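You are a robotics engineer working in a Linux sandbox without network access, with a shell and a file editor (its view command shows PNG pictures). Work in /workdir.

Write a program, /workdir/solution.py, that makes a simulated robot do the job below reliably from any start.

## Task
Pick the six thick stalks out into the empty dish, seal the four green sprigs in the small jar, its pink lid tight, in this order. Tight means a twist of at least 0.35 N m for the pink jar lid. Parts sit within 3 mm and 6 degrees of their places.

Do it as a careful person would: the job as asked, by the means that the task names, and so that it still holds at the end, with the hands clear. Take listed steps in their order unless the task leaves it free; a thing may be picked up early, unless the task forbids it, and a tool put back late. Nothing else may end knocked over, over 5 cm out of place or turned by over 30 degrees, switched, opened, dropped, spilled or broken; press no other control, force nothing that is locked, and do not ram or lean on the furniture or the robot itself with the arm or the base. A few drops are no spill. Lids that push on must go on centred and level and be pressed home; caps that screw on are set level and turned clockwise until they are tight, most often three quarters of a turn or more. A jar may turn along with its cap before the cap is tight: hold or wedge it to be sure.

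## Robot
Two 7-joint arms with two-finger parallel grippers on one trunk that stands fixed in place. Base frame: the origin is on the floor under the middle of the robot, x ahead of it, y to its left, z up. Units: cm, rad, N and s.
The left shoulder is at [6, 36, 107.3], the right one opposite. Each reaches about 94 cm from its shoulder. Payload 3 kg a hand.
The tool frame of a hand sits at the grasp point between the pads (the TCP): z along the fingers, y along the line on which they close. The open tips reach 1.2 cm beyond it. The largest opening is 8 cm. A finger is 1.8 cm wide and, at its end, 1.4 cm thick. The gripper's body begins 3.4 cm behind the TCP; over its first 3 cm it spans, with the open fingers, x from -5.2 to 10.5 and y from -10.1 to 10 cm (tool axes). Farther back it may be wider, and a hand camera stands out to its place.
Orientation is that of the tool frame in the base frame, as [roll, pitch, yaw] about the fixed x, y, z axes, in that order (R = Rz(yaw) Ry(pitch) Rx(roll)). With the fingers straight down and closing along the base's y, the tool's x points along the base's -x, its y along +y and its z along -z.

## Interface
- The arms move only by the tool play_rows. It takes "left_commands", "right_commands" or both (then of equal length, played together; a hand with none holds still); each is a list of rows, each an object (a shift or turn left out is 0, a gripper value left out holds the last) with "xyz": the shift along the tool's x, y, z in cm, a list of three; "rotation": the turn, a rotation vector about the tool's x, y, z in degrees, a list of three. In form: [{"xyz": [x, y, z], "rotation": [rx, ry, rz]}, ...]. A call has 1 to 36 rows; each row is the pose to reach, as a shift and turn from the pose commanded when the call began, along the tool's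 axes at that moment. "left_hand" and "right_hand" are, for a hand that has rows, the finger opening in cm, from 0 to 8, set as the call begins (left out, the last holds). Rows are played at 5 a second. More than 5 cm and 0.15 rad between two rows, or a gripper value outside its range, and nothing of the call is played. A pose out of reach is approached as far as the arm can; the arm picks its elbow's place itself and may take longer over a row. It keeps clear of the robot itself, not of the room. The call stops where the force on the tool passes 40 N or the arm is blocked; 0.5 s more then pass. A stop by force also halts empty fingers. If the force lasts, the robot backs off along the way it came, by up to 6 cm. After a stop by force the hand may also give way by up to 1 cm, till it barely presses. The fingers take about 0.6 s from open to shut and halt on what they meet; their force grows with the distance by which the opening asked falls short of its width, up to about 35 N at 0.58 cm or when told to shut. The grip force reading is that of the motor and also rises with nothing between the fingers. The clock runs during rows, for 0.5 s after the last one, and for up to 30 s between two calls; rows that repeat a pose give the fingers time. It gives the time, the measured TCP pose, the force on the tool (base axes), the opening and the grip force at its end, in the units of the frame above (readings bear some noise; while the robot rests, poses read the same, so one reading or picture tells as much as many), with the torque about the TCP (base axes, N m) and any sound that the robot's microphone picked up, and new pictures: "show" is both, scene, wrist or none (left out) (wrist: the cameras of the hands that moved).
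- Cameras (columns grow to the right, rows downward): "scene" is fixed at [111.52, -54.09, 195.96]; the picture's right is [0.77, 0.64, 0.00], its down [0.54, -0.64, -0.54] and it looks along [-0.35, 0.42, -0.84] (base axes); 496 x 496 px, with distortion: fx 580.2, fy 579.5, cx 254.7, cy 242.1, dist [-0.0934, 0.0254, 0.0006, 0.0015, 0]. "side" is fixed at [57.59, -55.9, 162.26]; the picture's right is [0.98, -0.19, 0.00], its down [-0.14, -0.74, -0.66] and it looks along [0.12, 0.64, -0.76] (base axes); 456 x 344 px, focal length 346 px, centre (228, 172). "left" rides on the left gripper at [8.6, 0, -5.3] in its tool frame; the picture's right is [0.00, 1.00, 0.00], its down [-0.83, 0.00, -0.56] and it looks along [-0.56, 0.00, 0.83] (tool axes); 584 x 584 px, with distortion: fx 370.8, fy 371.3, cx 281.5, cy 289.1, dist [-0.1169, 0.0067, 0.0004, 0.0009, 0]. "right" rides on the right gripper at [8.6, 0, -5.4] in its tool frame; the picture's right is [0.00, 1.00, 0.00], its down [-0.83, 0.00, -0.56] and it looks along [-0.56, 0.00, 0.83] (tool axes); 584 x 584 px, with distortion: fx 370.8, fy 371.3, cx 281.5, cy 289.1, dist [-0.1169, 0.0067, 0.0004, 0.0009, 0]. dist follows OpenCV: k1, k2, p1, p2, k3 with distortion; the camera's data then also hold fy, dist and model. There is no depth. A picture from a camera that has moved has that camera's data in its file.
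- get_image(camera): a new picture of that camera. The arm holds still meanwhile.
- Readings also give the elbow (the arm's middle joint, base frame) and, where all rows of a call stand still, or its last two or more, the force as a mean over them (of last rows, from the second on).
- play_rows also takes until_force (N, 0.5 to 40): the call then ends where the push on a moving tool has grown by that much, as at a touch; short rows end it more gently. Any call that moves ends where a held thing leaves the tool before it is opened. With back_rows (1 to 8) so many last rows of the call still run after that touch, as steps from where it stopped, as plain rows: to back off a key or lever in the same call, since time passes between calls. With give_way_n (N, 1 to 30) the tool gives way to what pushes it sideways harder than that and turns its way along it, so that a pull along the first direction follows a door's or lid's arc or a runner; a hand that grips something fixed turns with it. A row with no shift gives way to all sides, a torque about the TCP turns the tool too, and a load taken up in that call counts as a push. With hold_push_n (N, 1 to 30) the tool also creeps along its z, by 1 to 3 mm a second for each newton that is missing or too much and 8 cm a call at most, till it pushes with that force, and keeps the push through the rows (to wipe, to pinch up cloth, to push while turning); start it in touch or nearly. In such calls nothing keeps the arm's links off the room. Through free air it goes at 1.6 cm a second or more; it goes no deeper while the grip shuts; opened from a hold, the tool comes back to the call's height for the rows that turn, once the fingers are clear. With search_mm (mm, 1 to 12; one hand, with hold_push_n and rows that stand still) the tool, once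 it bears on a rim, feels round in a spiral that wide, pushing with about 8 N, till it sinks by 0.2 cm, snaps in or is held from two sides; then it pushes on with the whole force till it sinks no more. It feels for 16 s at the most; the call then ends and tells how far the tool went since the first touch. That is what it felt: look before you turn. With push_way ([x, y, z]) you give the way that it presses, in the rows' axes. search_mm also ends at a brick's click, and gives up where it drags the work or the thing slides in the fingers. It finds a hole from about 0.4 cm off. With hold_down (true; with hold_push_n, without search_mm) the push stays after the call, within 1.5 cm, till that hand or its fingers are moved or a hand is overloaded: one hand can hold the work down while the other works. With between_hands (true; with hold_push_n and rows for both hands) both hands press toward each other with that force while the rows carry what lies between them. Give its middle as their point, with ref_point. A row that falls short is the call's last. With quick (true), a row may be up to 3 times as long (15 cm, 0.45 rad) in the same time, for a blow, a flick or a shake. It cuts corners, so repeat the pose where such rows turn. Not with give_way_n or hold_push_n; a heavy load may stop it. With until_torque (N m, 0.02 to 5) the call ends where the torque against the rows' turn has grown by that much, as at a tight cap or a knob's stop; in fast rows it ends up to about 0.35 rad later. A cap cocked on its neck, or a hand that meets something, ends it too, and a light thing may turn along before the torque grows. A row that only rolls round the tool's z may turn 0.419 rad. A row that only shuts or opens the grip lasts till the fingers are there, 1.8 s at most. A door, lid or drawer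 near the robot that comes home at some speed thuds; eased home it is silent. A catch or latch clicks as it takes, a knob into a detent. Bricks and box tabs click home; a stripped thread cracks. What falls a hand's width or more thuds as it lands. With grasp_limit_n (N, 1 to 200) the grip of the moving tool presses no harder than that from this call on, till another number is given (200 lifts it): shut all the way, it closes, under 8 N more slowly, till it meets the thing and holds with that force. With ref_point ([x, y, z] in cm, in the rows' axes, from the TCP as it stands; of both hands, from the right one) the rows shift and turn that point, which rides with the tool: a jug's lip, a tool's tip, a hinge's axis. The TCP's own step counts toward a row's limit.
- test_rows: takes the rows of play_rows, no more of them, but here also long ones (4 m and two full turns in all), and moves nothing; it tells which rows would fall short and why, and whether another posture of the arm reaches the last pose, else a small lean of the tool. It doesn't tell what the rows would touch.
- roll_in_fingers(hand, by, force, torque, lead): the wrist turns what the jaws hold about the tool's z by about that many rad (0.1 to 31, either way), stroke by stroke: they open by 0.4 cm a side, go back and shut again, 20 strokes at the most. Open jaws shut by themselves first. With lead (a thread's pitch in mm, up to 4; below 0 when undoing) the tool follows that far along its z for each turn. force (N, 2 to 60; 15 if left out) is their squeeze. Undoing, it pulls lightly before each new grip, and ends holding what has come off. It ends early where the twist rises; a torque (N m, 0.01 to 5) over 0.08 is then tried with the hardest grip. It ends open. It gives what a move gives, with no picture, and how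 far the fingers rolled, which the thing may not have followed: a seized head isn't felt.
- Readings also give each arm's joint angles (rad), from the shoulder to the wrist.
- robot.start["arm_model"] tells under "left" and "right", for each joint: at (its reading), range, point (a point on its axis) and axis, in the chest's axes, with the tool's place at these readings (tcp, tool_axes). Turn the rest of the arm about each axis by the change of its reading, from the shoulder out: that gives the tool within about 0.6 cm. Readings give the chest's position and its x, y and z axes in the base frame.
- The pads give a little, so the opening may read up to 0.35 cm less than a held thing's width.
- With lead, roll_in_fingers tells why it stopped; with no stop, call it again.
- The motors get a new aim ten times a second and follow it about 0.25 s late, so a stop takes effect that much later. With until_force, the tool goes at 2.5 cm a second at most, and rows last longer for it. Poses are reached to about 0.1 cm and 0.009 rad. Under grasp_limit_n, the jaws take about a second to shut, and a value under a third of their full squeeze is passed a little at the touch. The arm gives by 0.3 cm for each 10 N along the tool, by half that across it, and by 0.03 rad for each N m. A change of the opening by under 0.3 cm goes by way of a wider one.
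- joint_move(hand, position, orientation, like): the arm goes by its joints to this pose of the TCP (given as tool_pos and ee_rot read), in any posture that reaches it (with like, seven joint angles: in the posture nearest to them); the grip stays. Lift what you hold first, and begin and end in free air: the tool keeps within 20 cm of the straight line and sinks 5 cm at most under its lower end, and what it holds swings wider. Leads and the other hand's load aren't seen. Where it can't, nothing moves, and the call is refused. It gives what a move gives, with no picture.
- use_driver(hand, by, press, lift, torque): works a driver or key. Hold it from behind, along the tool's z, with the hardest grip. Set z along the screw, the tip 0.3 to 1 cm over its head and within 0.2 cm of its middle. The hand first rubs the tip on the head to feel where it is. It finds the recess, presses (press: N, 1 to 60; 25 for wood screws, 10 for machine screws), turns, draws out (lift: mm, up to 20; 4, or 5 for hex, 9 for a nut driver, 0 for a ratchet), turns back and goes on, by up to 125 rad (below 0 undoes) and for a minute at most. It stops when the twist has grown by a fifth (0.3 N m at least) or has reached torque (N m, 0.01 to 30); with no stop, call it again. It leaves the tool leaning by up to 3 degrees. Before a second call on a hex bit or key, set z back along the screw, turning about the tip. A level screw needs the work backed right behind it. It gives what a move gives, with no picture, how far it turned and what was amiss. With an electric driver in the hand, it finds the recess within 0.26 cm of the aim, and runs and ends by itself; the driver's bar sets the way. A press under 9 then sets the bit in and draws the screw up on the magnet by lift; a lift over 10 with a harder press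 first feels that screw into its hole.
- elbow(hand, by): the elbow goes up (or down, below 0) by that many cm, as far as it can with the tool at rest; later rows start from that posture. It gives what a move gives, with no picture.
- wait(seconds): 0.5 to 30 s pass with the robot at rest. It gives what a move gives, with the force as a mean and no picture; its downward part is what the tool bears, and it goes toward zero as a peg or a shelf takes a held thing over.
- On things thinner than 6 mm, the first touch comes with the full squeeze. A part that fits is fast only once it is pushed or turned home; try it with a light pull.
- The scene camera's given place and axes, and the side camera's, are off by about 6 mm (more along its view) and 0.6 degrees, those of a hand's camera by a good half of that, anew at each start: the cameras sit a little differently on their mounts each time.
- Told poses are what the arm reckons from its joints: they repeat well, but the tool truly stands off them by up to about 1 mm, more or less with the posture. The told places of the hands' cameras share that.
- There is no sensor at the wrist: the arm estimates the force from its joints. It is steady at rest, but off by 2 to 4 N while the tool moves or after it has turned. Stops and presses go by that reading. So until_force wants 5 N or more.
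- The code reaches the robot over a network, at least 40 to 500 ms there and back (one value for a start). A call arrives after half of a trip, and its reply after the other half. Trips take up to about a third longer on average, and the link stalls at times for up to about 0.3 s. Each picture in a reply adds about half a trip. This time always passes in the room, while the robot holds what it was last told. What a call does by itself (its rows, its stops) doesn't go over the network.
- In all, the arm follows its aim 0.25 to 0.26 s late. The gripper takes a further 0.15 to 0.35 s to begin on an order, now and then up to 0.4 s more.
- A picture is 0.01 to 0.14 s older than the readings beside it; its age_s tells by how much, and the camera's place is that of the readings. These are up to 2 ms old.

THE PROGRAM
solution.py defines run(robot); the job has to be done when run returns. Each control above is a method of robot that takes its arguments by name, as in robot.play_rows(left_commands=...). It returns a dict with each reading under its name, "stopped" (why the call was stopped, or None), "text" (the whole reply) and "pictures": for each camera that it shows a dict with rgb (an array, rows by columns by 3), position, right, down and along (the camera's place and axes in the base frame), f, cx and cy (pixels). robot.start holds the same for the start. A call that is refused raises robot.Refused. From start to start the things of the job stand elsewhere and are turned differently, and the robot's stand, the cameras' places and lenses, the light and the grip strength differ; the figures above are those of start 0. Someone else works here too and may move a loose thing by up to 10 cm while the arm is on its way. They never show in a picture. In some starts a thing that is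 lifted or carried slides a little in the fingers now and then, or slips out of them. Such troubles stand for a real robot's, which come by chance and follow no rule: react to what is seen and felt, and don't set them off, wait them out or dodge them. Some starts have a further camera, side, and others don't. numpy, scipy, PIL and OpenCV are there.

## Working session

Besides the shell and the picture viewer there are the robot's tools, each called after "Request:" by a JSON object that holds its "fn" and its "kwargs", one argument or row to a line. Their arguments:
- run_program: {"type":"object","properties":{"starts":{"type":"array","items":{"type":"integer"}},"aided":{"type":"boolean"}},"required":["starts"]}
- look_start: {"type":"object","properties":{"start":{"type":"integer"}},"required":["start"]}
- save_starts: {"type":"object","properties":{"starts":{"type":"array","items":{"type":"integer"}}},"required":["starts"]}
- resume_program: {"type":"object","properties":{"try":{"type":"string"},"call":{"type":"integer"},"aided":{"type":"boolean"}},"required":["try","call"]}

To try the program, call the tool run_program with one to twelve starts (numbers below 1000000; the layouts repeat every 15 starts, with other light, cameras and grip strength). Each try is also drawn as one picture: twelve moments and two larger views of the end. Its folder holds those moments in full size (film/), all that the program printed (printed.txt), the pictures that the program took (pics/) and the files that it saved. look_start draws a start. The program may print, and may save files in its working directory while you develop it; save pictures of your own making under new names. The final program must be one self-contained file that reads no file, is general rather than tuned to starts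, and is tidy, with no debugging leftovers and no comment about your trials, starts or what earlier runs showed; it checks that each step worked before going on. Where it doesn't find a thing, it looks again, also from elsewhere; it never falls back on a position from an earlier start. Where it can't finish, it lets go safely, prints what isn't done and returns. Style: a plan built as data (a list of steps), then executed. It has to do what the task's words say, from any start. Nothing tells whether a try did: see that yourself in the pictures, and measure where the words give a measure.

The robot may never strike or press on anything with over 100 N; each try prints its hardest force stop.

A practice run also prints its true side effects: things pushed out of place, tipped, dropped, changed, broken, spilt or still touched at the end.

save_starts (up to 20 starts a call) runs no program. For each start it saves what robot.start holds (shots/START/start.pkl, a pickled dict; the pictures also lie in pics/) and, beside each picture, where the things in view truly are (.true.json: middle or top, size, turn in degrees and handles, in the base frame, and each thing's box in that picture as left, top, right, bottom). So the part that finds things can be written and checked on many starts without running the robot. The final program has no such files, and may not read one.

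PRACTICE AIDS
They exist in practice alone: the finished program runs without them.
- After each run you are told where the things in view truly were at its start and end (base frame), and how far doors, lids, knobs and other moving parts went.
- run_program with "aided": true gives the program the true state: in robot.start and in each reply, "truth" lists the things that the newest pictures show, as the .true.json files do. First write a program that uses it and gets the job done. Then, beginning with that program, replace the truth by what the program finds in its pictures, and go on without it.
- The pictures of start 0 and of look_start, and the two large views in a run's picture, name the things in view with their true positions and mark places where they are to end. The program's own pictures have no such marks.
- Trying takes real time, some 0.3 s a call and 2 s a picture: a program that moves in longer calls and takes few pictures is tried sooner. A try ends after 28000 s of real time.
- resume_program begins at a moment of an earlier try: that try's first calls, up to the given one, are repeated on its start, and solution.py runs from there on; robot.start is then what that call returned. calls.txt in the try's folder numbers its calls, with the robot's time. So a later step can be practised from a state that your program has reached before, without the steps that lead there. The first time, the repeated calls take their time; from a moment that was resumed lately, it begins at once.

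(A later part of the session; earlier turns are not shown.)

View /workdir/v/a.png

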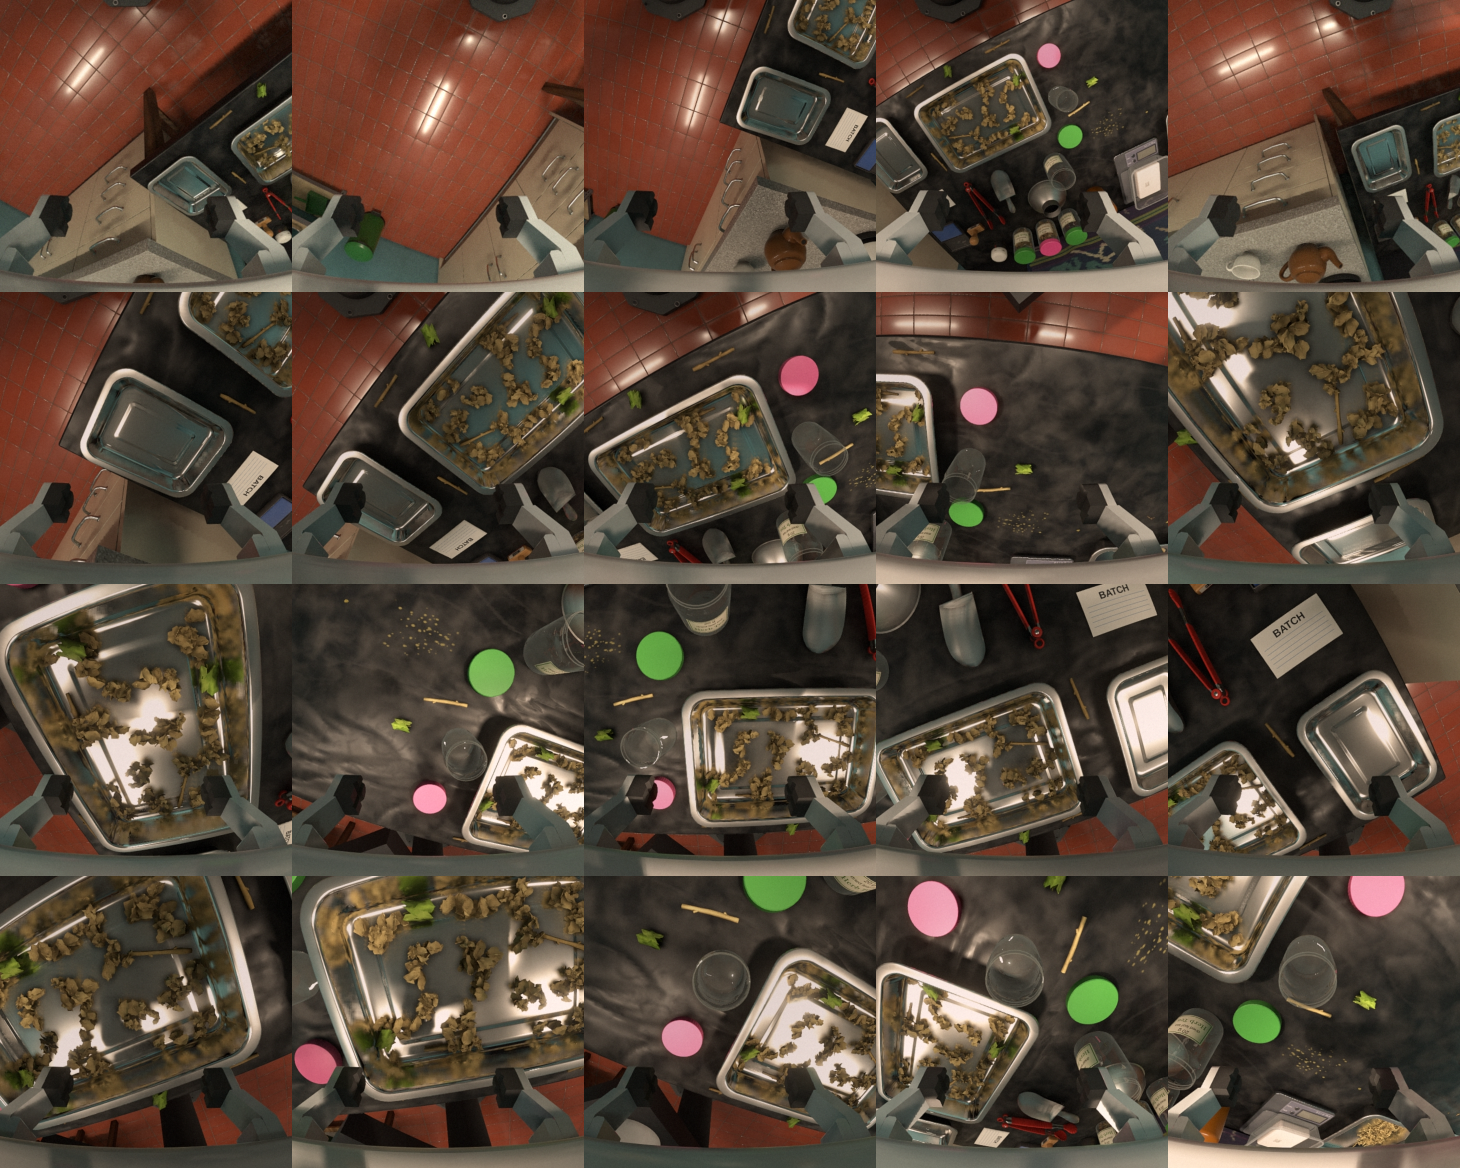

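Request:
{"fn": "run_program", "kwargs": {
  "starts": [31,33,34,35,36,37,38,39,40,41,42,43],
  "aided": true
}}

```text
start 31: the program ran to its end; ended at 78 s after 39 calls; force stops 0; side effects: none; picture: runs/007_start31/film.png
truly, at the start (base frame, cm): empty steel dish middle [66.7, -24.1, 77.5], turned -104.0 degrees; thick stalk middle [63.9, -0.2, 76.6], turned 159.0 degrees; thick stalk middle [54.6, 3.2, 76.3], turned -101.0 degrees; thick stalk middle [73.4, 15.1, 76.6], turned -108.0 degrees; thick stalk middle [69.5, -11.2, 76.3], turned -177.0 degrees; thick stalk middle [81.3, 35.8, 76.3], turned 138.0 degrees; thick stalk middle [74.4, 26.4, 76.3], turned -169.0 degrees; sample jar middle [72.7, 32.8, 80.4], turned 94.0 degrees; green sprig middle [62.5, 40.4, 76.9], turned 93.0 degrees; green sprig middle [82.3, 16.5, 76.9], turned -46.0 degrees; green sprig middle [56.8, 24.0, 76.9], turned -26.0 degrees; green sprig middle [67.5, 39.8, 76.9], turned 27.0 degrees; pink jar lid middle [64.1, 30.8, 76.8], turned -92.0 degrees; picking tray middle [67.5, 6.0, 78.2], turned 0.0 degrees; small screw lid middle [86.0, 26.0, 76.7], turned -90.0 degrees
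truly, at the end (base frame, cm): empty steel dish middle [66.7, -24.1, 77.5], turned -104.0 degrees; thick stalk middle [63.9, -0.2, 76.6], turned 159.0 degrees; thick stalk middle [54.6, 3.2, 76.3], turned -101.0 degrees; thick stalk middle [73.4, 15.1, 76.6], turned -108.0 degrees; thick stalk middle [69.5, -11.2, 76.3], turned -177.0 degrees; thick stalk middle [81.3, 35.8, 76.3], turned 138.0 degrees; thick stalk middle [74.4, 26.4, 76.3], turned -169.0 degrees; sample jar middle [72.7, 32.8, 80.4], turned 94.0 degrees; green sprig middle [62.5, 40.4, 76.9], turned 93.0 degrees; green sprig middle [82.3, 16.5, 76.9], turned -46.0 degrees; green sprig middle [56.8, 24.0, 76.9], turned -26.0 degrees; green sprig middle [67.5, 39.8, 76.9], turned 27.0 degrees; pink jar lid middle [64.1, 30.8, 76.8], turned -92.0 degrees; small screw lid middle [86.0, 26.0, 76.7], turned -90.0 degrees; open packing jar middle [92.5, 18.5, 81.2], turned -75.0 degrees; picking tray middle [67.5, 6.0, 78.2], turned 0.0 degrees
truly, parts that move: syrup pump slides from 0 (shut) to 13 (open) mm: -0 at the start, -0 to -0 on the way, -0 at the end; scale tare button slides from 0 (shut) to 2 (open) mm: -0 at the start, -0 to -0 on the way, -0 at the end

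start 33: the program ran to its end; ended at 73 s after 39 calls; force stops 0; side effects: none; picture: runs/007_start33/film.png
truly, at the start (base frame, cm): empty steel dish middle [62.0, -18.4, 77.5], turned 2.0 degrees; thick stalk middle [74.6, 11.6, 76.6], turned 108.0 degrees; thick stalk middle [73.2, 20.4, 76.6], turned 113.0 degrees; thick stalk middle [64.5, 0.4, 76.6], turned 167.0 degrees; thick stalk middle [54.5, 5.3, 76.3], turned -87.0 degrees; thick stalk middle [55.0, 43.9, 76.3], turned 37.0 degrees; thick stalk middle [63.5, 11.1, 76.6], turned -127.0 degrees; sample jar middle [76.4, 37.4, 80.4], turned -4.0 degrees; green sprig middle [82.9, 21.3, 76.9], turned -131.0 degrees; green sprig middle [61.3, 47.4, 76.9], turned 130.0 degrees; green sprig middle [69.3, 31.0, 76.9], turned -68.0 degrees; green sprig middle [53.6, 15.2, 76.9], turned -110.0 degrees; pink jar lid middle [62.7, 34.7, 76.8], turned -89.0 degrees; picking tray middle [67.5, 11.0, 78.2], turned 0.0 degrees; batch card middle [88.5, -20.0, 76.1], turned -87.0 degrees
truly, at the end (base frame, cm): empty steel dish middle [62.0, -18.4, 77.5], turned 2.0 degrees; thick stalk middle [74.6, 11.6, 76.6], turned 108.0 degrees; thick stalk middle [73.2, 20.4, 76.6], turned 113.0 degrees; thick stalk middle [64.5, 0.4, 76.6], turned 167.0 degrees; thick stalk middle [54.5, 5.3, 76.3], turned -87.0 degrees; thick stalk middle [55.0, 43.9, 76.3], turned 37.0 degrees; thick stalk middle [63.5, 11.1, 76.6], turned -127.0 degrees; sample jar middle [76.4, 37.4, 80.4], turned -4.0 degrees; green sprig middle [82.9, 21.3, 76.9], turned -131.0 degrees; green sprig middle [61.3, 47.4, 76.9], turned 130.0 degrees; green sprig middle [69.3, 31.0, 76.9], turned -68.0 degrees; green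 sprig middle [53.6, 15.2, 76.9], turned -110.0 degrees; pink jar lid middle [62.7, 34.7, 76.8], turned -89.0 degrees; small screw lid middle [86.0, 31.0, 76.7], turned -90.0 degrees; open packing jar middle [92.5, 23.5, 81.2], turned -75.0 degrees; scale tare button middle [102.1, 48.5, 77.7], slid to -0.0 (shut 0.0, open 0.2)
truly, parts that move: syrup pump slides from 0 (shut) to 13 (open) mm: -0 at the start, -0 to -0 on the way, -0 at the end; scale tare button slides from 0 (shut) to 2 (open) mm: -0 at the start, -0 to -0 on the way, -0 at the end

start 34: the program ran to its end; ended at 71 s after 39 calls; force stops 0; side effects: none; picture: runs/007_start34/film.png
truly, at the start (base frame, cm): empty steel dish middle [68.8, -22.2, 77.5], turned -101.0 degrees; thick stalk middle [54.3, 5.5, 76.3], turned 75.0 degrees; thick stalk middle [69.7, 6.1, 76.6], turned -80.0 degrees; thick stalk middle [73.3, -3.4, 76.6], turned -81.0 degrees; thick stalk middle [68.8, 15.6, 76.6], turned -97.0 degrees; thick stalk middle [76.0, 37.3, 76.3], turned -17.0 degrees; thick stalk middle [56.5, 26.1, 76.3], turned 75.0 degrees; sample jar middle [73.4, 30.4, 80.4], turned -77.0 degrees; green sprig middle [74.7, 13.4, 77.2], turned 67.0 degrees; green sprig middle [82.1, 6.4, 76.9], turned 169.0 degrees; green sprig middle [82.7, 15.2, 76.9], turned -53.0 degrees; green sprig middle [65.6, -2.9, 77.2], turned 95.0 degrees; pink jar lid middle [65.1, 28.5, 76.8], turned -77.0 degrees; picking tray middle [67.5, 6.0, 78.2], turned 0.0 degrees; small screw lid middle [86.0, 26.0, 76.7], turned -90.0 degrees; batch card middle [88.5, -25.0, 76.1], turned -87.0 degrees
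truly, at the end (base frame, cm): empty steel dish middle [68.8, -22.2, 77.5], turned -101.0 degrees; thick stalk middle [54.3, 5.5, 76.3], turned 75.0 degrees; thick stalk middle [69.7, 6.1, 76.6], turned -80.0 degrees; thick stalk middle [73.3, -3.4, 76.6], turned -81.0 degrees; thick stalk middle [68.8, 15.6, 76.6], turned -97.0 degrees; thick stalk middle [76.0, 37.3, 76.3], turned -17.0 degrees; thick stalk middle [56.5, 26.1, 76.3], turned 75.0 degrees; sample jar middle [73.4, 30.4, 80.4], turned -77.0 degrees; green sprig middle [74.7, 13.4, 77.2], turned 67.0 degrees; green sprig middle [82.1, 6.4, 76.9], turned 169.0 degrees; green sprig middle [82.7, 15.2, 76.9], turned -53.0 degrees; green sprig middle [65.6, -2.9, 77.2], turned 95.0 degrees; pink jar lid middle [65.1, 28.5, 76.8], turned -77.0 degrees; small screw lid middle [86.0, 26.0, 76.7], turned -90.0 degrees; open packing jar middle [92.5, 18.5, 81.2], turned -75.0 degrees; picking tray middle [67.5, 6.0, 78.2], turned 0.0 degrees
truly, parts that move: syrup pump slides from 0 (shut) to 13 (open) mm: -0 at the start, -0 to -0 on the way, -0 at the end; scale tare button slides from 0 (shut) to 2 (open) mm: -0 at the start, -0 to -0 on the way, -0 at the end

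start 35: the program ran to its end; ended at 66 s after 39 calls; force stops 0; side effects: none; picture: runs/007_start35/film.png
truly, at the start (base frame, cm): empty steel dish middle [69.0, -22.3, 77.5], turned 97.0 degrees; thick stalk middle [79.4, 28.3, 76.3], turned -100.0 degrees; thick stalk middle [65.1, 26.2, 76.3], turned -161.0 degrees; thick stalk middle [71.0, -3.0, 76.6], turned 40.0 degrees; thick stalk middle [62.6, 0.9, 76.6], turned -107.0 degrees; thick stalk middle [70.5, 3.2, 76.6], turned 18.0 degrees; thick stalk middle [54.6, 12.8, 76.3], turned -107.0 degrees; sample jar middle [81.6, 37.7, 80.4], turned -6.0 degrees; green sprig middle [71.9, 26.4, 76.9], turned -142.0 degrees; green sprig middle [83.9, 13.1, 76.9], turned 171.0 degrees; green sprig middle [58.2, 26.7, 76.9], turned 69.0 degrees; green sprig middle [82.8, 1.7, 76.9], turned 94.0 degrees; pink jar lid middle [64.2, 33.9, 76.8], turned -97.0 degrees; small screw lid middle [86.0, 26.0, 76.7], turned -90.0 degrees; picking tray middle [67.5, 6.0, 78.2], turned 0.0 degrees; open packing jar middle [92.5, 18.5, 81.2], turned -75.0 degrees
truly, at the end (base frame, cm): empty steel dish middle [69.0, -22.3, 77.5], turned 97.0 degrees; thick stalk middle [79.4, 28.3, 76.3], turned -100.0 degrees; thick stalk middle [65.1, 26.2, 76.3], turned -161.0 degrees; thick stalk middle [71.0, -3.0, 76.6], turned 40.0 degrees; thick stalk middle [62.6, 0.9, 76.6], turned -107.0 degrees; thick stalk middle [70.5, 3.2, 76.6], turned 18.0 degrees; thick stalk middle [54.6, 12.8, 76.3], turned -107.0 degrees; sample jar middle [81.6, 37.7, 80.4], turned -6.0 degrees; green sprig middle [71.9, 26.4, 76.9], turned -142.0 degrees; green sprig middle [83.9, 13.1, 76.9], turned 171.0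 degrees; green sprig middle [58.2, 26.7, 76.9], turned 69.0 degrees; green sprig middle [82.8, 1.7, 76.9], turned 94.0 degrees; pink jar lid middle [64.2, 33.9, 76.8], turned -97.0 degrees; small screw lid middle [86.0, 26.0, 76.7], turned -90.0 degrees; scale tare button middle [102.1, 43.5, 77.7], slid to -0.0 (shut 0.0, open 0.2); open packing jar middle [92.5, 18.5, 81.2], turned -75.0 degrees
truly, parts that move: scale tare button slides from 0 (shut) to 2 (open) mm: -0 at the start, -0 to -0 on the way, -0 at the end

start 36: the program ran to its end; ended at 66 s after 39 calls; force stops 0; side effects: none; picture: runs/007_start36/film.png
truly, at the start (base frame, cm): empty steel dish middle [69.5, -22.3, 77.5], turned -79.0 degrees; thick stalk middle [62.1, 16.8, 76.6], turned -33.0 degrees; thick stalk middle [69.6, -0.8, 76.6], turned 1.0 degrees; thick stalk middle [83.3, 11.7, 76.3], turned 53.0 degrees; thick stalk middle [72.4, -4.6, 76.6], turned 163.0 degrees; thick stalk middle [78.4, 30.2, 76.3], turned -116.0 degrees; thick stalk middle [57.1, 24.8, 76.3], turned -161.0 degrees; sample jar middle [74.7, 40.9, 80.4], turned 95.0 degrees; green sprig middle [53.8, 5.4, 76.9], turned 106.0 degrees; green sprig middle [61.0, 39.1, 76.9], turned -126.0 degrees; green sprig middle [53.7, 13.2, 76.9], turned 102.0 degrees; green sprig middle [81.4, 2.6, 76.9], turned 96.0 degrees; pink jar lid middle [63.0, 30.9, 76.8], turned -87.0 degrees; picking tray middle [67.5, 6.0, 78.2], turned 0.0 degrees; batch card middle [88.5, -25.0, 76.1], turned -87.0 degrees
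truly, at the end (base frame, cm): empty steel dish middle [69.5, -22.3, 77.5], turned -79.0 degrees; thick stalk middle [69.6, -0.8, 76.6], turned 1.0 degrees; thick stalk middle [83.3, 11.7, 76.3], turned 53.0 degrees; thick stalk middle [72.4, -4.6, 76.6], turned 163.0 degrees; thick stalk middle [78.4, 30.2, 76.3], turned -116.0 degrees; sample jar middle [74.7, 40.9, 80.4], turned 95.0 degrees; green sprig middle [53.8, 5.4, 76.9], turned 106.0 degrees; green sprig middle [61.0, 39.1, 76.9], turned -126.0 degrees; green sprig middle [53.7, 13.2, 76.9], turned 102.0 degrees; green sprig middle [81.4, 2.6, 76.9], turned 96.0 degrees; pink jar lid middle [63.0, 30.9, 76.8], turned -87.0 degrees; small screw lid middle [86.0, 26.0, 76.7], turned -90.0 degrees; scale tare button middle [102.1, 43.5, 77.7], slid to -0.0 (shut 0.0, open 0.2); open packing jar middle [92.5, 18.5, 81.2], turned -75.0 degrees; scale power button middle [104.3, 43.5, 77.7], slid to -0.0 (shut 0.0, open 0.2); syrup pump middle [110.3, 27.0, 92.4], slid to -0.0 (shut 0.0, open 1.3)
truly, parts that move: scale tare button slides from 0 (shut) to 2 (open) mm: -0 at the start, -0 to -0 on the way, -0 at the end; scale power button slides from 0 (shut) to 2 (open) mm: -0 at the start, -0 to -0 on the way, -0 at the end; syrup pump slides from 0 (shut) to 13 (open) mm: -0 at the start, -0 to -0 on the way, -0 at the end

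start 37: the program ran to its end; ended at 62 s after 39 calls; force stops 0; side effects: none; picture: runs/007_start37/film.png
truly, at the start (base frame, cm): empty steel dish middle [69.0, -26.7, 77.5], turned -91.0 degrees; thick stalk middle [63.4, -2.7, 76.6], turned -98.0 degrees; thick stalk middle [75.7, -14.8, 76.3], turned -161.0 degrees; thick stalk middle [81.9, 16.9, 76.3], turned 149.0 degrees; thick stalk middle [82.8, 1.1, 76.3], turned -72.0 degrees; thick stalk middle [66.3, 41.2, 76.3], turned -61.0 degrees; thick stalk middle [60.3, 3.0, 76.6], turned 97.0 degrees; sample jar middle [74.6, 29.7, 80.4], turned 154.0 degrees; green sprig middle [59.0, 31.0, 76.9], turned -115.0 degrees; green sprig middle [55.0, 9.3, 76.9], turned -100.0 degrees; green sprig middle [58.3, 23.7, 76.9], turned 14.0 degrees; green sprig middle [70.2, 6.7, 77.2], turned -16.0 degrees; pink jar lid middle [66.3, 27.6, 76.8], turned -83.0 degrees; picking tray middle [67.5, 6.0, 78.2], turned 0.0 degrees; batch card middle [88.5, -25.0, 76.1], turned -87.0 degrees; teapot lid middle [81.0, -58.3, 101.4], turned -80.0 degrees
truly, at the end (base frame, cm): empty steel dish middle [69.0, -26.7, 77.5], turned -91.0 degrees; thick stalk middle [63.4, -2.7, 76.6], turned -98.0 degrees; thick stalk middle [75.7, -14.8, 76.3], turned -161.0 degrees; thick stalk middle [81.9, 16.9, 76.3], turned 149.0 degrees; thick stalk middle [82.8, 1.1, 76.3], turned -72.0 degrees; thick stalk middle [66.3, 41.2, 76.3], turned -61.0 degrees; thick stalk middle [60.3, 3.0, 76.6], turned 97.0 degrees; sample jar middle [74.6, 29.7, 80.4], turned 154.0 degrees; green sprig middle [59.0, 31.0, 76.9], turned -115.0 degrees; green sprig middle [55.0, 9.3, 76.9], turned -100.0 degrees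; green sprig middle [58.3, 23.7, 76.9], turned 14.0 degrees; green sprig middle [70.2, 6.7, 77.2], turned -16.0 degrees; pink jar lid middle [66.3, 27.6, 76.8], turned -83.0 degrees; small screw lid middle [86.0, 26.0, 76.7], turned -90.0 degrees; open packing jar middle [92.5, 18.5, 81.2], turned -75.0 degrees; picking tray middle [67.5, 6.0, 78.2], turned 0.0 degrees

start 38: the program ran to its end; ended at 66 s after 39 calls; force stops 0; side effects: none; picture: runs/007_start38/film.png
truly, at the start (base frame, cm): empty steel dish middle [65.3, -24.3, 77.5], turned -90.0 degrees; thick stalk middle [80.3, -5.4, 76.3], turned -102.0 degrees; thick stalk middle [65.7, 4.2, 76.6], turned -34.0 degrees; thick stalk middle [74.9, 1.8, 76.6], turned 96.0 degrees; thick stalk middle [61.9, -2.4, 76.6], turned -81.0 degrees; thick stalk middle [61.6, 12.1, 76.6], turned 42.0 degrees; thick stalk middle [67.8, -2.8, 76.6], turned 108.0 degrees; sample jar middle [62.8, 44.2, 80.4], turned -142.0 degrees; green sprig middle [77.2, 27.0, 76.9], turned 143.0 degrees; green sprig middle [71.1, 41.6, 76.9], turned 30.0 degrees; green sprig middle [67.2, 26.5, 76.9], turned -118.0 degrees; green sprig middle [57.0, 25.4, 76.9], turned -54.0 degrees; pink jar lid middle [65.2, 34.8, 76.8], turned -78.0 degrees; picking tray middle [66.9, 5.5, 78.2], turned 1.0 degrees; small screw lid middle [86.0, 26.0, 76.7], turned -90.0 degrees
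truly, at the end (base frame, cm): empty steel dish middle [65.3, -24.3, 77.5], turned -90.0 degrees; thick stalk middle [80.3, -5.4, 76.3], turned -102.0 degrees; thick stalk middle [65.7, 4.2, 76.6], turned -34.0 degrees; thick stalk middle [74.9, 1.8, 76.6], turned 96.0 degrees; thick stalk middle [61.9, -2.4, 76.6], turned -81.0 degrees; thick stalk middle [61.6, 12.1, 76.6], turned 42.0 degrees; thick stalk middle [67.8, -2.8, 76.6], turned 108.0 degrees; sample jar middle [62.8, 44.2, 80.4], turned -142.0 degrees; green sprig middle [77.2, 27.0, 76.9], turned 143.0 degrees; green sprig middle [71.1, 41.6, 76.9], turned 30.0 degrees; green sprig middle [67.2, 26.5, 76.9], turned -118.0 degrees; green sprig middle [57.0, 25.4, 76.9], turned -54.0 degrees; pink jar lid middle [65.2, 34.8, 76.8], turned -78.0 degrees; small screw lid middle [86.0, 26.0, 76.7], turned -90.0 degrees; scale tare button middle [102.1, 43.6, 77.7], slid to -0.0 (shut 0.0, open 0.2); open packing jar middle [92.5, 18.5, 81.2], turned -75.0 degrees
truly, parts that move: scale tare button slides from 0 (shut) to 2 (open) mm: -0 at the start, -0 to -0 on the way, -0 at the end

start 39: the program ran to its end; ended at 61 s after 39 calls; force stops 0; side effects: none; picture: runs/007_start39/film.png
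truly, at the start (base frame, cm): empty steel dish middle [69.7, -23.9, 77.5], turned -89.0 degrees; thick stalk middle [82.4, -4.8, 76.3], turned 64.0 degrees; thick stalk middle [62.2, 2.0, 76.6], turned 169.0 degrees; thick stalk middle [73.7, -0.9, 76.6], turned 84.0 degrees; thick stalk middle [53.9, -5.3, 76.3], turned -90.0 degrees; thick stalk middle [71.9, 14.3, 76.6], turned -52.0 degrees; thick stalk middle [63.5, -12.7, 76.3], turned 179.0 degrees; sample jar middle [66.3, 28.9, 80.4], turned 1.0 degrees; green sprig middle [56.7, 25.5, 76.9], turned -178.0 degrees; green sprig middle [76.7, 34.6, 76.9], turned 49.0 degrees; green sprig middle [53.6, 9.0, 76.9], turned 83.0 degrees; green sprig middle [82.1, 6.9, 76.9], turned -55.0 degrees; pink jar lid middle [58.5, 34.7, 76.8], turned -109.0 degrees; picking tray middle [67.5, 6.0, 78.2], turned 0.0 degrees; small screw lid middle [86.0, 26.0, 76.7], turned -90.0 degrees
truly, at the end (base frame, cm): empty steel dish middle [69.7, -23.9, 77.5], turned -89.0 degrees; thick stalk middle [82.4, -4.8, 76.3], turned 64.0 degrees; thick stalk middle [62.2, 2.0, 76.6], turned 169.0 degrees; thick stalk middle [73.7, -0.9, 76.6], turned 84.0 degrees; thick stalk middle [53.9, -5.3, 76.3], turned -90.0 degrees; thick stalk middle [71.9, 14.3, 76.6], turned -52.0 degrees; thick stalk middle [63.5, -12.7, 76.3], turned 179.0 degrees; sample jar middle [66.3, 28.9, 80.4], turned 1.0 degrees; green sprig middle [56.7, 25.5, 76.9], turned -178.0 degrees; green sprig middle [76.7, 34.6, 76.9], turned 49.0 degrees; green sprig middle [53.6, 9.0, 76.9], turned 83.0 degrees; green sprig middle [82.1, 6.9, 76.9], turned -55.0 degrees; pink jar lid middle [58.5, 34.7, 76.8], turned -109.0 degrees; small screw lid middle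 [86.0, 26.0, 76.7], turned -90.0 degrees; picking tray middle [67.5, 6.0, 78.2], turned 0.0 degrees; open packing jar middle [92.5, 18.5, 81.2], turned -75.0 degrees

start 40: the program ran to its end; ended at 75 s after 39 calls; force stops 0; side effects: none; picture: runs/007_start40/film.png
truly, at the start (base frame, cm): empty steel dish middle [73.7, -14.6, 77.5], turned -114.0 degrees; thick stalk middle [77.5, 16.0, 76.6], turned -98.0 degrees; thick stalk middle [73.1, 18.9, 76.6], turned 82.0 degrees; thick stalk middle [86.4, 12.8, 76.3], turned -132.0 degrees; thick stalk middle [59.0, 7.0, 76.3], turned 84.0 degrees; thick stalk middle [64.8, 8.4, 76.6], turned -100.0 degrees; thick stalk middle [77.9, 38.4, 76.3], turned -26.0 degrees; sample jar middle [75.0, 46.9, 80.4], turned 70.0 degrees; green sprig middle [84.6, 43.0, 76.9], turned -160.0 degrees; green sprig middle [86.8, 28.0, 76.9], turned 57.0 degrees; green sprig middle [76.6, 22.8, 77.2], turned -95.0 degrees; green sprig middle [72.1, 7.7, 77.2], turned -90.0 degrees; pink jar lid middle [67.8, 40.3, 76.8], turned -71.0 degrees
truly, at the end (base frame, cm): empty steel dish middle [73.7, -14.6, 77.5], turned -114.0 degrees; thick stalk middle [77.5, 16.0, 76.6], turned -98.0 degrees; thick stalk middle [73.1, 18.9, 76.6], turned 82.0 degrees; thick stalk middle [86.4, 12.8, 76.3], turned -132.0 degrees; thick stalk middle [59.0, 7.0, 76.3], turned 84.0 degrees; thick stalk middle [64.8, 8.4, 76.6], turned -100.0 degrees; thick stalk middle [77.9, 38.4, 76.3], turned -26.0 degrees; sample jar middle [75.0, 46.9, 80.4], turned 70.0 degrees; green sprig middle [84.6, 43.0, 76.9], turned -160.0 degrees; green sprig middle [86.8, 28.0, 76.9], turned 57.0 degrees; green sprig middle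 [76.6, 22.8, 77.2], turned -95.0 degrees; green sprig middle [72.1, 7.7, 77.2], turned -90.0 degrees; pink jar lid middle [67.8, 40.3, 76.8], turned -71.0 degrees; small screw lid middle [91.0, 36.0, 76.7], turned -90.0 degrees; open packing jar middle [97.5, 28.5, 81.2], turned -75.0 degrees; picking tray middle [72.5, 16.0, 78.2], turned 0.0 degrees
truly, parts that move: scale tare button slides from 0 (shut) to 2 (open) mm: -0 at the start, -0 to -0 on the way, -0 at the end

start 41: the program ran to its end; ended at 63 s after 39 calls; force stops 0; side effects: none; picture: runs/007_start41/film.png
truly, at the start (base frame, cm): empty steel dish middle [66.6, -26.6, 77.5], turned 85.0 degrees; thick stalk middle [82.8, 5.5, 76.3], turned 82.0 degrees; thick stalk middle [66.3, 4.8, 76.6], turned -35.0 degrees; thick stalk middle [73.1, -2.2, 76.6], turned -76.0 degrees; thick stalk middle [67.5, -13.1, 76.3], turned -180.0 degrees; thick stalk middle [74.8, 10.8, 76.6], turned 103.0 degrees; thick stalk middle [66.4, 14.9, 76.6], turned 53.0 degrees; sample jar middle [77.1, 30.1, 80.4], turned 103.0 degrees; green sprig middle [75.2, 37.4, 76.9], turned 110.0 degrees; green sprig middle [53.7, 3.6, 76.9], turned -179.0 degrees; green sprig middle [77.9, -12.7, 76.9], turned -29.0 degrees; green sprig middle [61.2, -0.5, 77.2], turned 159.0 degrees; pink jar lid middle [62.2, 33.3, 76.8], turned -97.0 degrees; picking tray middle [67.5, 6.0, 78.2], turned 0.0 degrees; teapot lid middle [81.1, -58.3, 101.4], turned -80.0 degrees
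truly, at the end (base frame, cm): empty steel dish middle [66.6, -26.6, 77.5], turned 85.0 degrees; thick stalk middle [82.8, 5.5, 76.3], turned 82.0 degrees; thick stalk middle [66.3, 4.8, 76.6], turned -35.0 degrees; thick stalk middle [73.1, -2.2, 76.6], turned -76.0 degrees; thick stalk middle [67.5, -13.1, 76.3], turned -180.0 degrees; thick stalk middle [74.8, 10.8, 76.6], turned 103.0 degrees; thick stalk middle [66.4, 14.9, 76.6], turned 53.0 degrees; sample jar middle [77.1, 30.1, 80.4], turned 103.0 degrees; green sprig middle [75.2, 37.4, 76.9], turned 110.0 degrees; green sprig middle [53.7, 3.6, 76.9], turned -179.0 degrees; green sprig middle [77.9, -12.7, 76.9], turned -29.0 degrees; green sprig middle [61.2, -0.5, 77.2], turned 159.0 degrees; pink jar lid middle [62.2, 33.3, 76.8], turned -97.0 degrees; small screw lid middle [86.0, 26.0, 76.7], turned -90.0 degrees; open packing jar middle [92.5, 18.5, 81.2], turned -75.0 degrees; scale tare button middle [102.1, 43.6, 77.7], slid to -0.0 (shut 0.0, open 0.2)
truly, parts that move: syrup pump slides from 0 (shut) to 13 (open) mm: -0 at the start, -0 to -0 on the way, -0 at the end; scale tare button slides from 0 (shut) to 2 (open) mm: -0 at the start, -0 to -0 on the way, -0 at the end

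start 42: the program ran to its end; ended at 62 s after 39 calls; force stops 0; side effects: none; picture: runs/007_start42/film.png
truly, at the start (base frame, cm): empty steel dish middle [70.1, -24.2, 77.5], turned 117.0 degrees; thick stalk middle [69.2, 27.3, 76.3], turned -37.0 degrees; thick stalk middle [53.6, 23.5, 76.3], turned -109.0 degrees; thick stalk middle [71.0, -3.0, 76.6], turned 40.0 degrees; thick stalk middle [63.0, 0.5, 76.6], turned 104.0 degrees; thick stalk middle [54.8, -5.1, 76.3], turned 103.0 degrees; thick stalk middle [54.0, 5.1, 76.3], turned -107.0 degrees; sample jar middle [72.2, 35.8, 80.4], turned 33.0 degrees; green sprig middle [83.2, 34.4, 76.9], turned -53.0 degrees; green sprig middle [82.2, 16.4, 76.9], turned -108.0 degrees; green sprig middle [73.7, 3.0, 77.2], turned 114.0 degrees; green sprig middle [72.3, 15.0, 77.2], turned -162.0 degrees; pink jar lid middle [60.7, 31.3, 76.8], turned -114.0 degrees; picking tray middle [67.5, 6.0, 78.2], turned 0.0 degrees
truly, at the end (base frame, cm): empty steel dish middle [70.1, -24.2, 77.5], turned 117.0 degrees; thick stalk middle [69.2, 27.3, 76.3], turned -37.0 degrees; thick stalk middle [53.6, 23.5, 76.3], turned -109.0 degrees; thick stalk middle [71.0, -3.0, 76.6], turned 40.0 degrees; thick stalk middle [63.0, 0.5, 76.6], turned 104.0 degrees; thick stalk middle [54.8, -5.1, 76.3], turned 103.0 degrees; thick stalk middle [54.0, 5.1, 76.3], turned -107.0 degrees; sample jar middle [72.2, 35.8, 80.4], turned 33.0 degrees; green sprig middle [83.2, 34.4, 76.9], turned -53.0 degrees; green sprig middle [82.2, 16.4, 76.9], turned -108.0 degrees; green sprig middle [73.7, 3.0, 77.2], turned 114.0 degrees; green sprig middle [72.3, 15.0, 77.2], turned -162.0 degrees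; pink jar lid middle [60.7, 31.3, 76.8], turned -114.0 degrees; small screw lid middle [86.0, 26.0, 76.7], turned -90.0 degrees; open packing jar middle [92.5, 18.5, 81.2], turned -75.0 degrees; scale tare button middle [102.1, 43.5, 77.7], slid to -0.0 (shut 0.0, open 0.2)
truly, parts that move: scale tare button slides from 0 (shut) to 2 (open) mm: -0 at the start, -0 to -0 on the way, -0 at the end

start 43: the program ran to its end; ended at 76 s after 39 calls; force stops 0; side effects: none; picture: runs/007_start43/film.png
truly, at the start (base frame, cm): empty steel dish middle [69.0, -22.2, 77.5], turned -88.0 degrees; thick stalk middle [82.6, 14.8, 76.3], turned -114.0 degrees; thick stalk middle [58.1, 27.2, 76.3], turned 124.0 degrees; thick stalk middle [71.2, -5.6, 76.6], turned 161.0 degrees; thick stalk middle [55.1, -10.3, 76.3], turned -90.0 degrees; thick stalk middle [54.1, 7.1, 76.3], turned 72.0 degrees; thick stalk middle [73.3, 8.0, 76.6], turned -123.0 degrees; sample jar middle [76.1, 43.3, 80.4], turned -87.0 degrees; green sprig middle [70.9, 14.9, 77.2], turned -19.0 degrees; green sprig middle [61.8, -1.0, 77.2], turned -61.0 degrees; green sprig middle [82.2, 6.3, 76.9], turned -73.0 degrees; green sprig middle [65.7, 5.9, 77.2], turned 5.0 degrees; pink jar lid middle [67.8, 31.1, 76.8], turned -63.0 degrees; picking tray middle [67.5, 6.0, 78.2], turned 0.0 degrees; small screw lid middle [86.0, 26.0, 76.7], turned -90.0 degrees; open packing jar middle [92.5, 18.5, 81.2], turned -75.0 degrees
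truly, at the end (base frame, cm): empty steel dish middle [69.0, -22.2, 77.5], turned -88.0 degrees; thick stalk middle [82.6, 14.8, 76.3], turned -114.0 degrees; thick stalk middle [58.1, 27.2, 76.3], turned 124.0 degrees; thick stalk middle [71.2, -5.6, 76.6], turned 161.0 degrees; thick stalk middle [55.1, -10.3, 76.3], turned -90.0 degrees; thick stalk middle [54.1, 7.1, 76.3], turned 72.0 degrees; thick stalk middle [73.3, 8.0, 76.6], turned -123.0 degrees; sample jar middle [76.1, 43.3, 80.4], turned -87.0 degrees; green sprig middle [70.9, 14.9, 77.2], turned -19.0 degrees; green sprig middle [61.8, -1.0, 77.2], turned -61.0 degrees; green sprig middle [82.2, 6.3, 76.9], turned -73.0 degrees; green sprig middle [65.7, 5.9, 77.2], turned 5.0 degrees; pink jar lid middle [67.8, 31.1, 76.8], turned -63.0 degrees; leaf crumb middle [90.0, 52.0, 76.1], turned -80.0 degrees; small screw lid middle [86.0, 26.0, 76.7], turned -90.0 degrees; scale tare button middle [102.1, 43.5, 77.7], slid to -0.0 (shut 0.0, open 0.2)
truly, parts that move: syrup pump slides from 0 (shut) to 13 (open) mm: -0 at the start, -0 to -0 on the way, -0 at the end; scale tare button slides from 0 (shut) to 2 (open) mm: -0 at the start, -0 to -0 on the way, -0 at the end; scale power button slides from 0 (shut) to 2 (open) mm: -0 at the start, -0 to -0 on the way, -0 at the end
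```

Request:
{"fn": "run_program", "kwargs": {
  "starts": [44],
  "aided": true
}}

```text
start 44: the program ran to its end; ended at 62 s after 39 calls; force stops 0; side effects: none; picture: runs/008_start44/film.png
truly, at the start (base frame, cm): empty steel dish middle [65.6, -22.0, 77.5], turned -91.0 degrees; thick stalk middle [78.3, 27.8, 76.3], turned -77.0 degrees; thick stalk middle [66.3, 4.8, 76.6], turned -35.0 degrees; thick stalk middle [81.9, 16.4, 76.3], turned -95.0 degrees; thick stalk middle [80.5, -1.9, 76.3], turned 94.0 degrees; thick stalk middle [82.1, 6.9, 76.3], turned -117.0 degrees; thick stalk middle [66.1, 38.2, 76.3], turned 41.0 degrees; sample jar middle [73.0, 29.5, 80.4], turned -90.0 degrees; green sprig middle [76.8, 42.0, 76.9], turned -67.0 degrees; green sprig middle [85.4, 34.1, 76.9], turned -162.0 degrees; green sprig middle [54.7, -8.4, 76.9], turned -88.0 degrees; green sprig middle [59.1, 39.7, 76.9], turned -146.0 degrees; pink jar lid middle [62.0, 30.0, 76.8], turned -90.0 degrees; picking tray middle [67.5, 6.0, 78.2], turned 0.0 degrees
truly, at the end (base frame, cm): empty steel dish middle [65.6, -22.0, 77.5], turned -91.0 degrees; thick stalk middle [78.3, 27.8, 76.3], turned -77.0 degrees; thick stalk middle [66.3, 4.8, 76.6], turned -35.0 degrees; thick stalk middle [81.9, 16.4, 76.3], turned -95.0 degrees; thick stalk middle [80.5, -1.9, 76.3], turned 94.0 degrees; thick stalk middle [82.1, 6.9, 76.3], turned -117.0 degrees; thick stalk middle [66.1, 38.2, 76.3], turned 41.0 degrees; sample jar middle [73.0, 29.5, 80.4], turned -90.0 degrees; green sprig middle [76.8, 42.0, 76.9], turned -67.0 degrees; green sprig middle [85.4, 34.1, 76.9], turned -162.0 degrees; green sprig middle [54.7,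 -8.4, 76.9], turned -88.0 degrees; green sprig middle [59.1, 39.7, 76.9], turned -146.0 degrees; pink jar lid middle [62.0, 30.0, 76.8], turned -90.0 degrees; small screw lid middle [86.0, 26.0, 76.7], turned -90.0 degrees; open packing jar middle [92.5, 18.5, 81.2], turned -75.0 degrees; picking tray middle [67.5, 6.0, 78.2], turned 0.0 degrees
```

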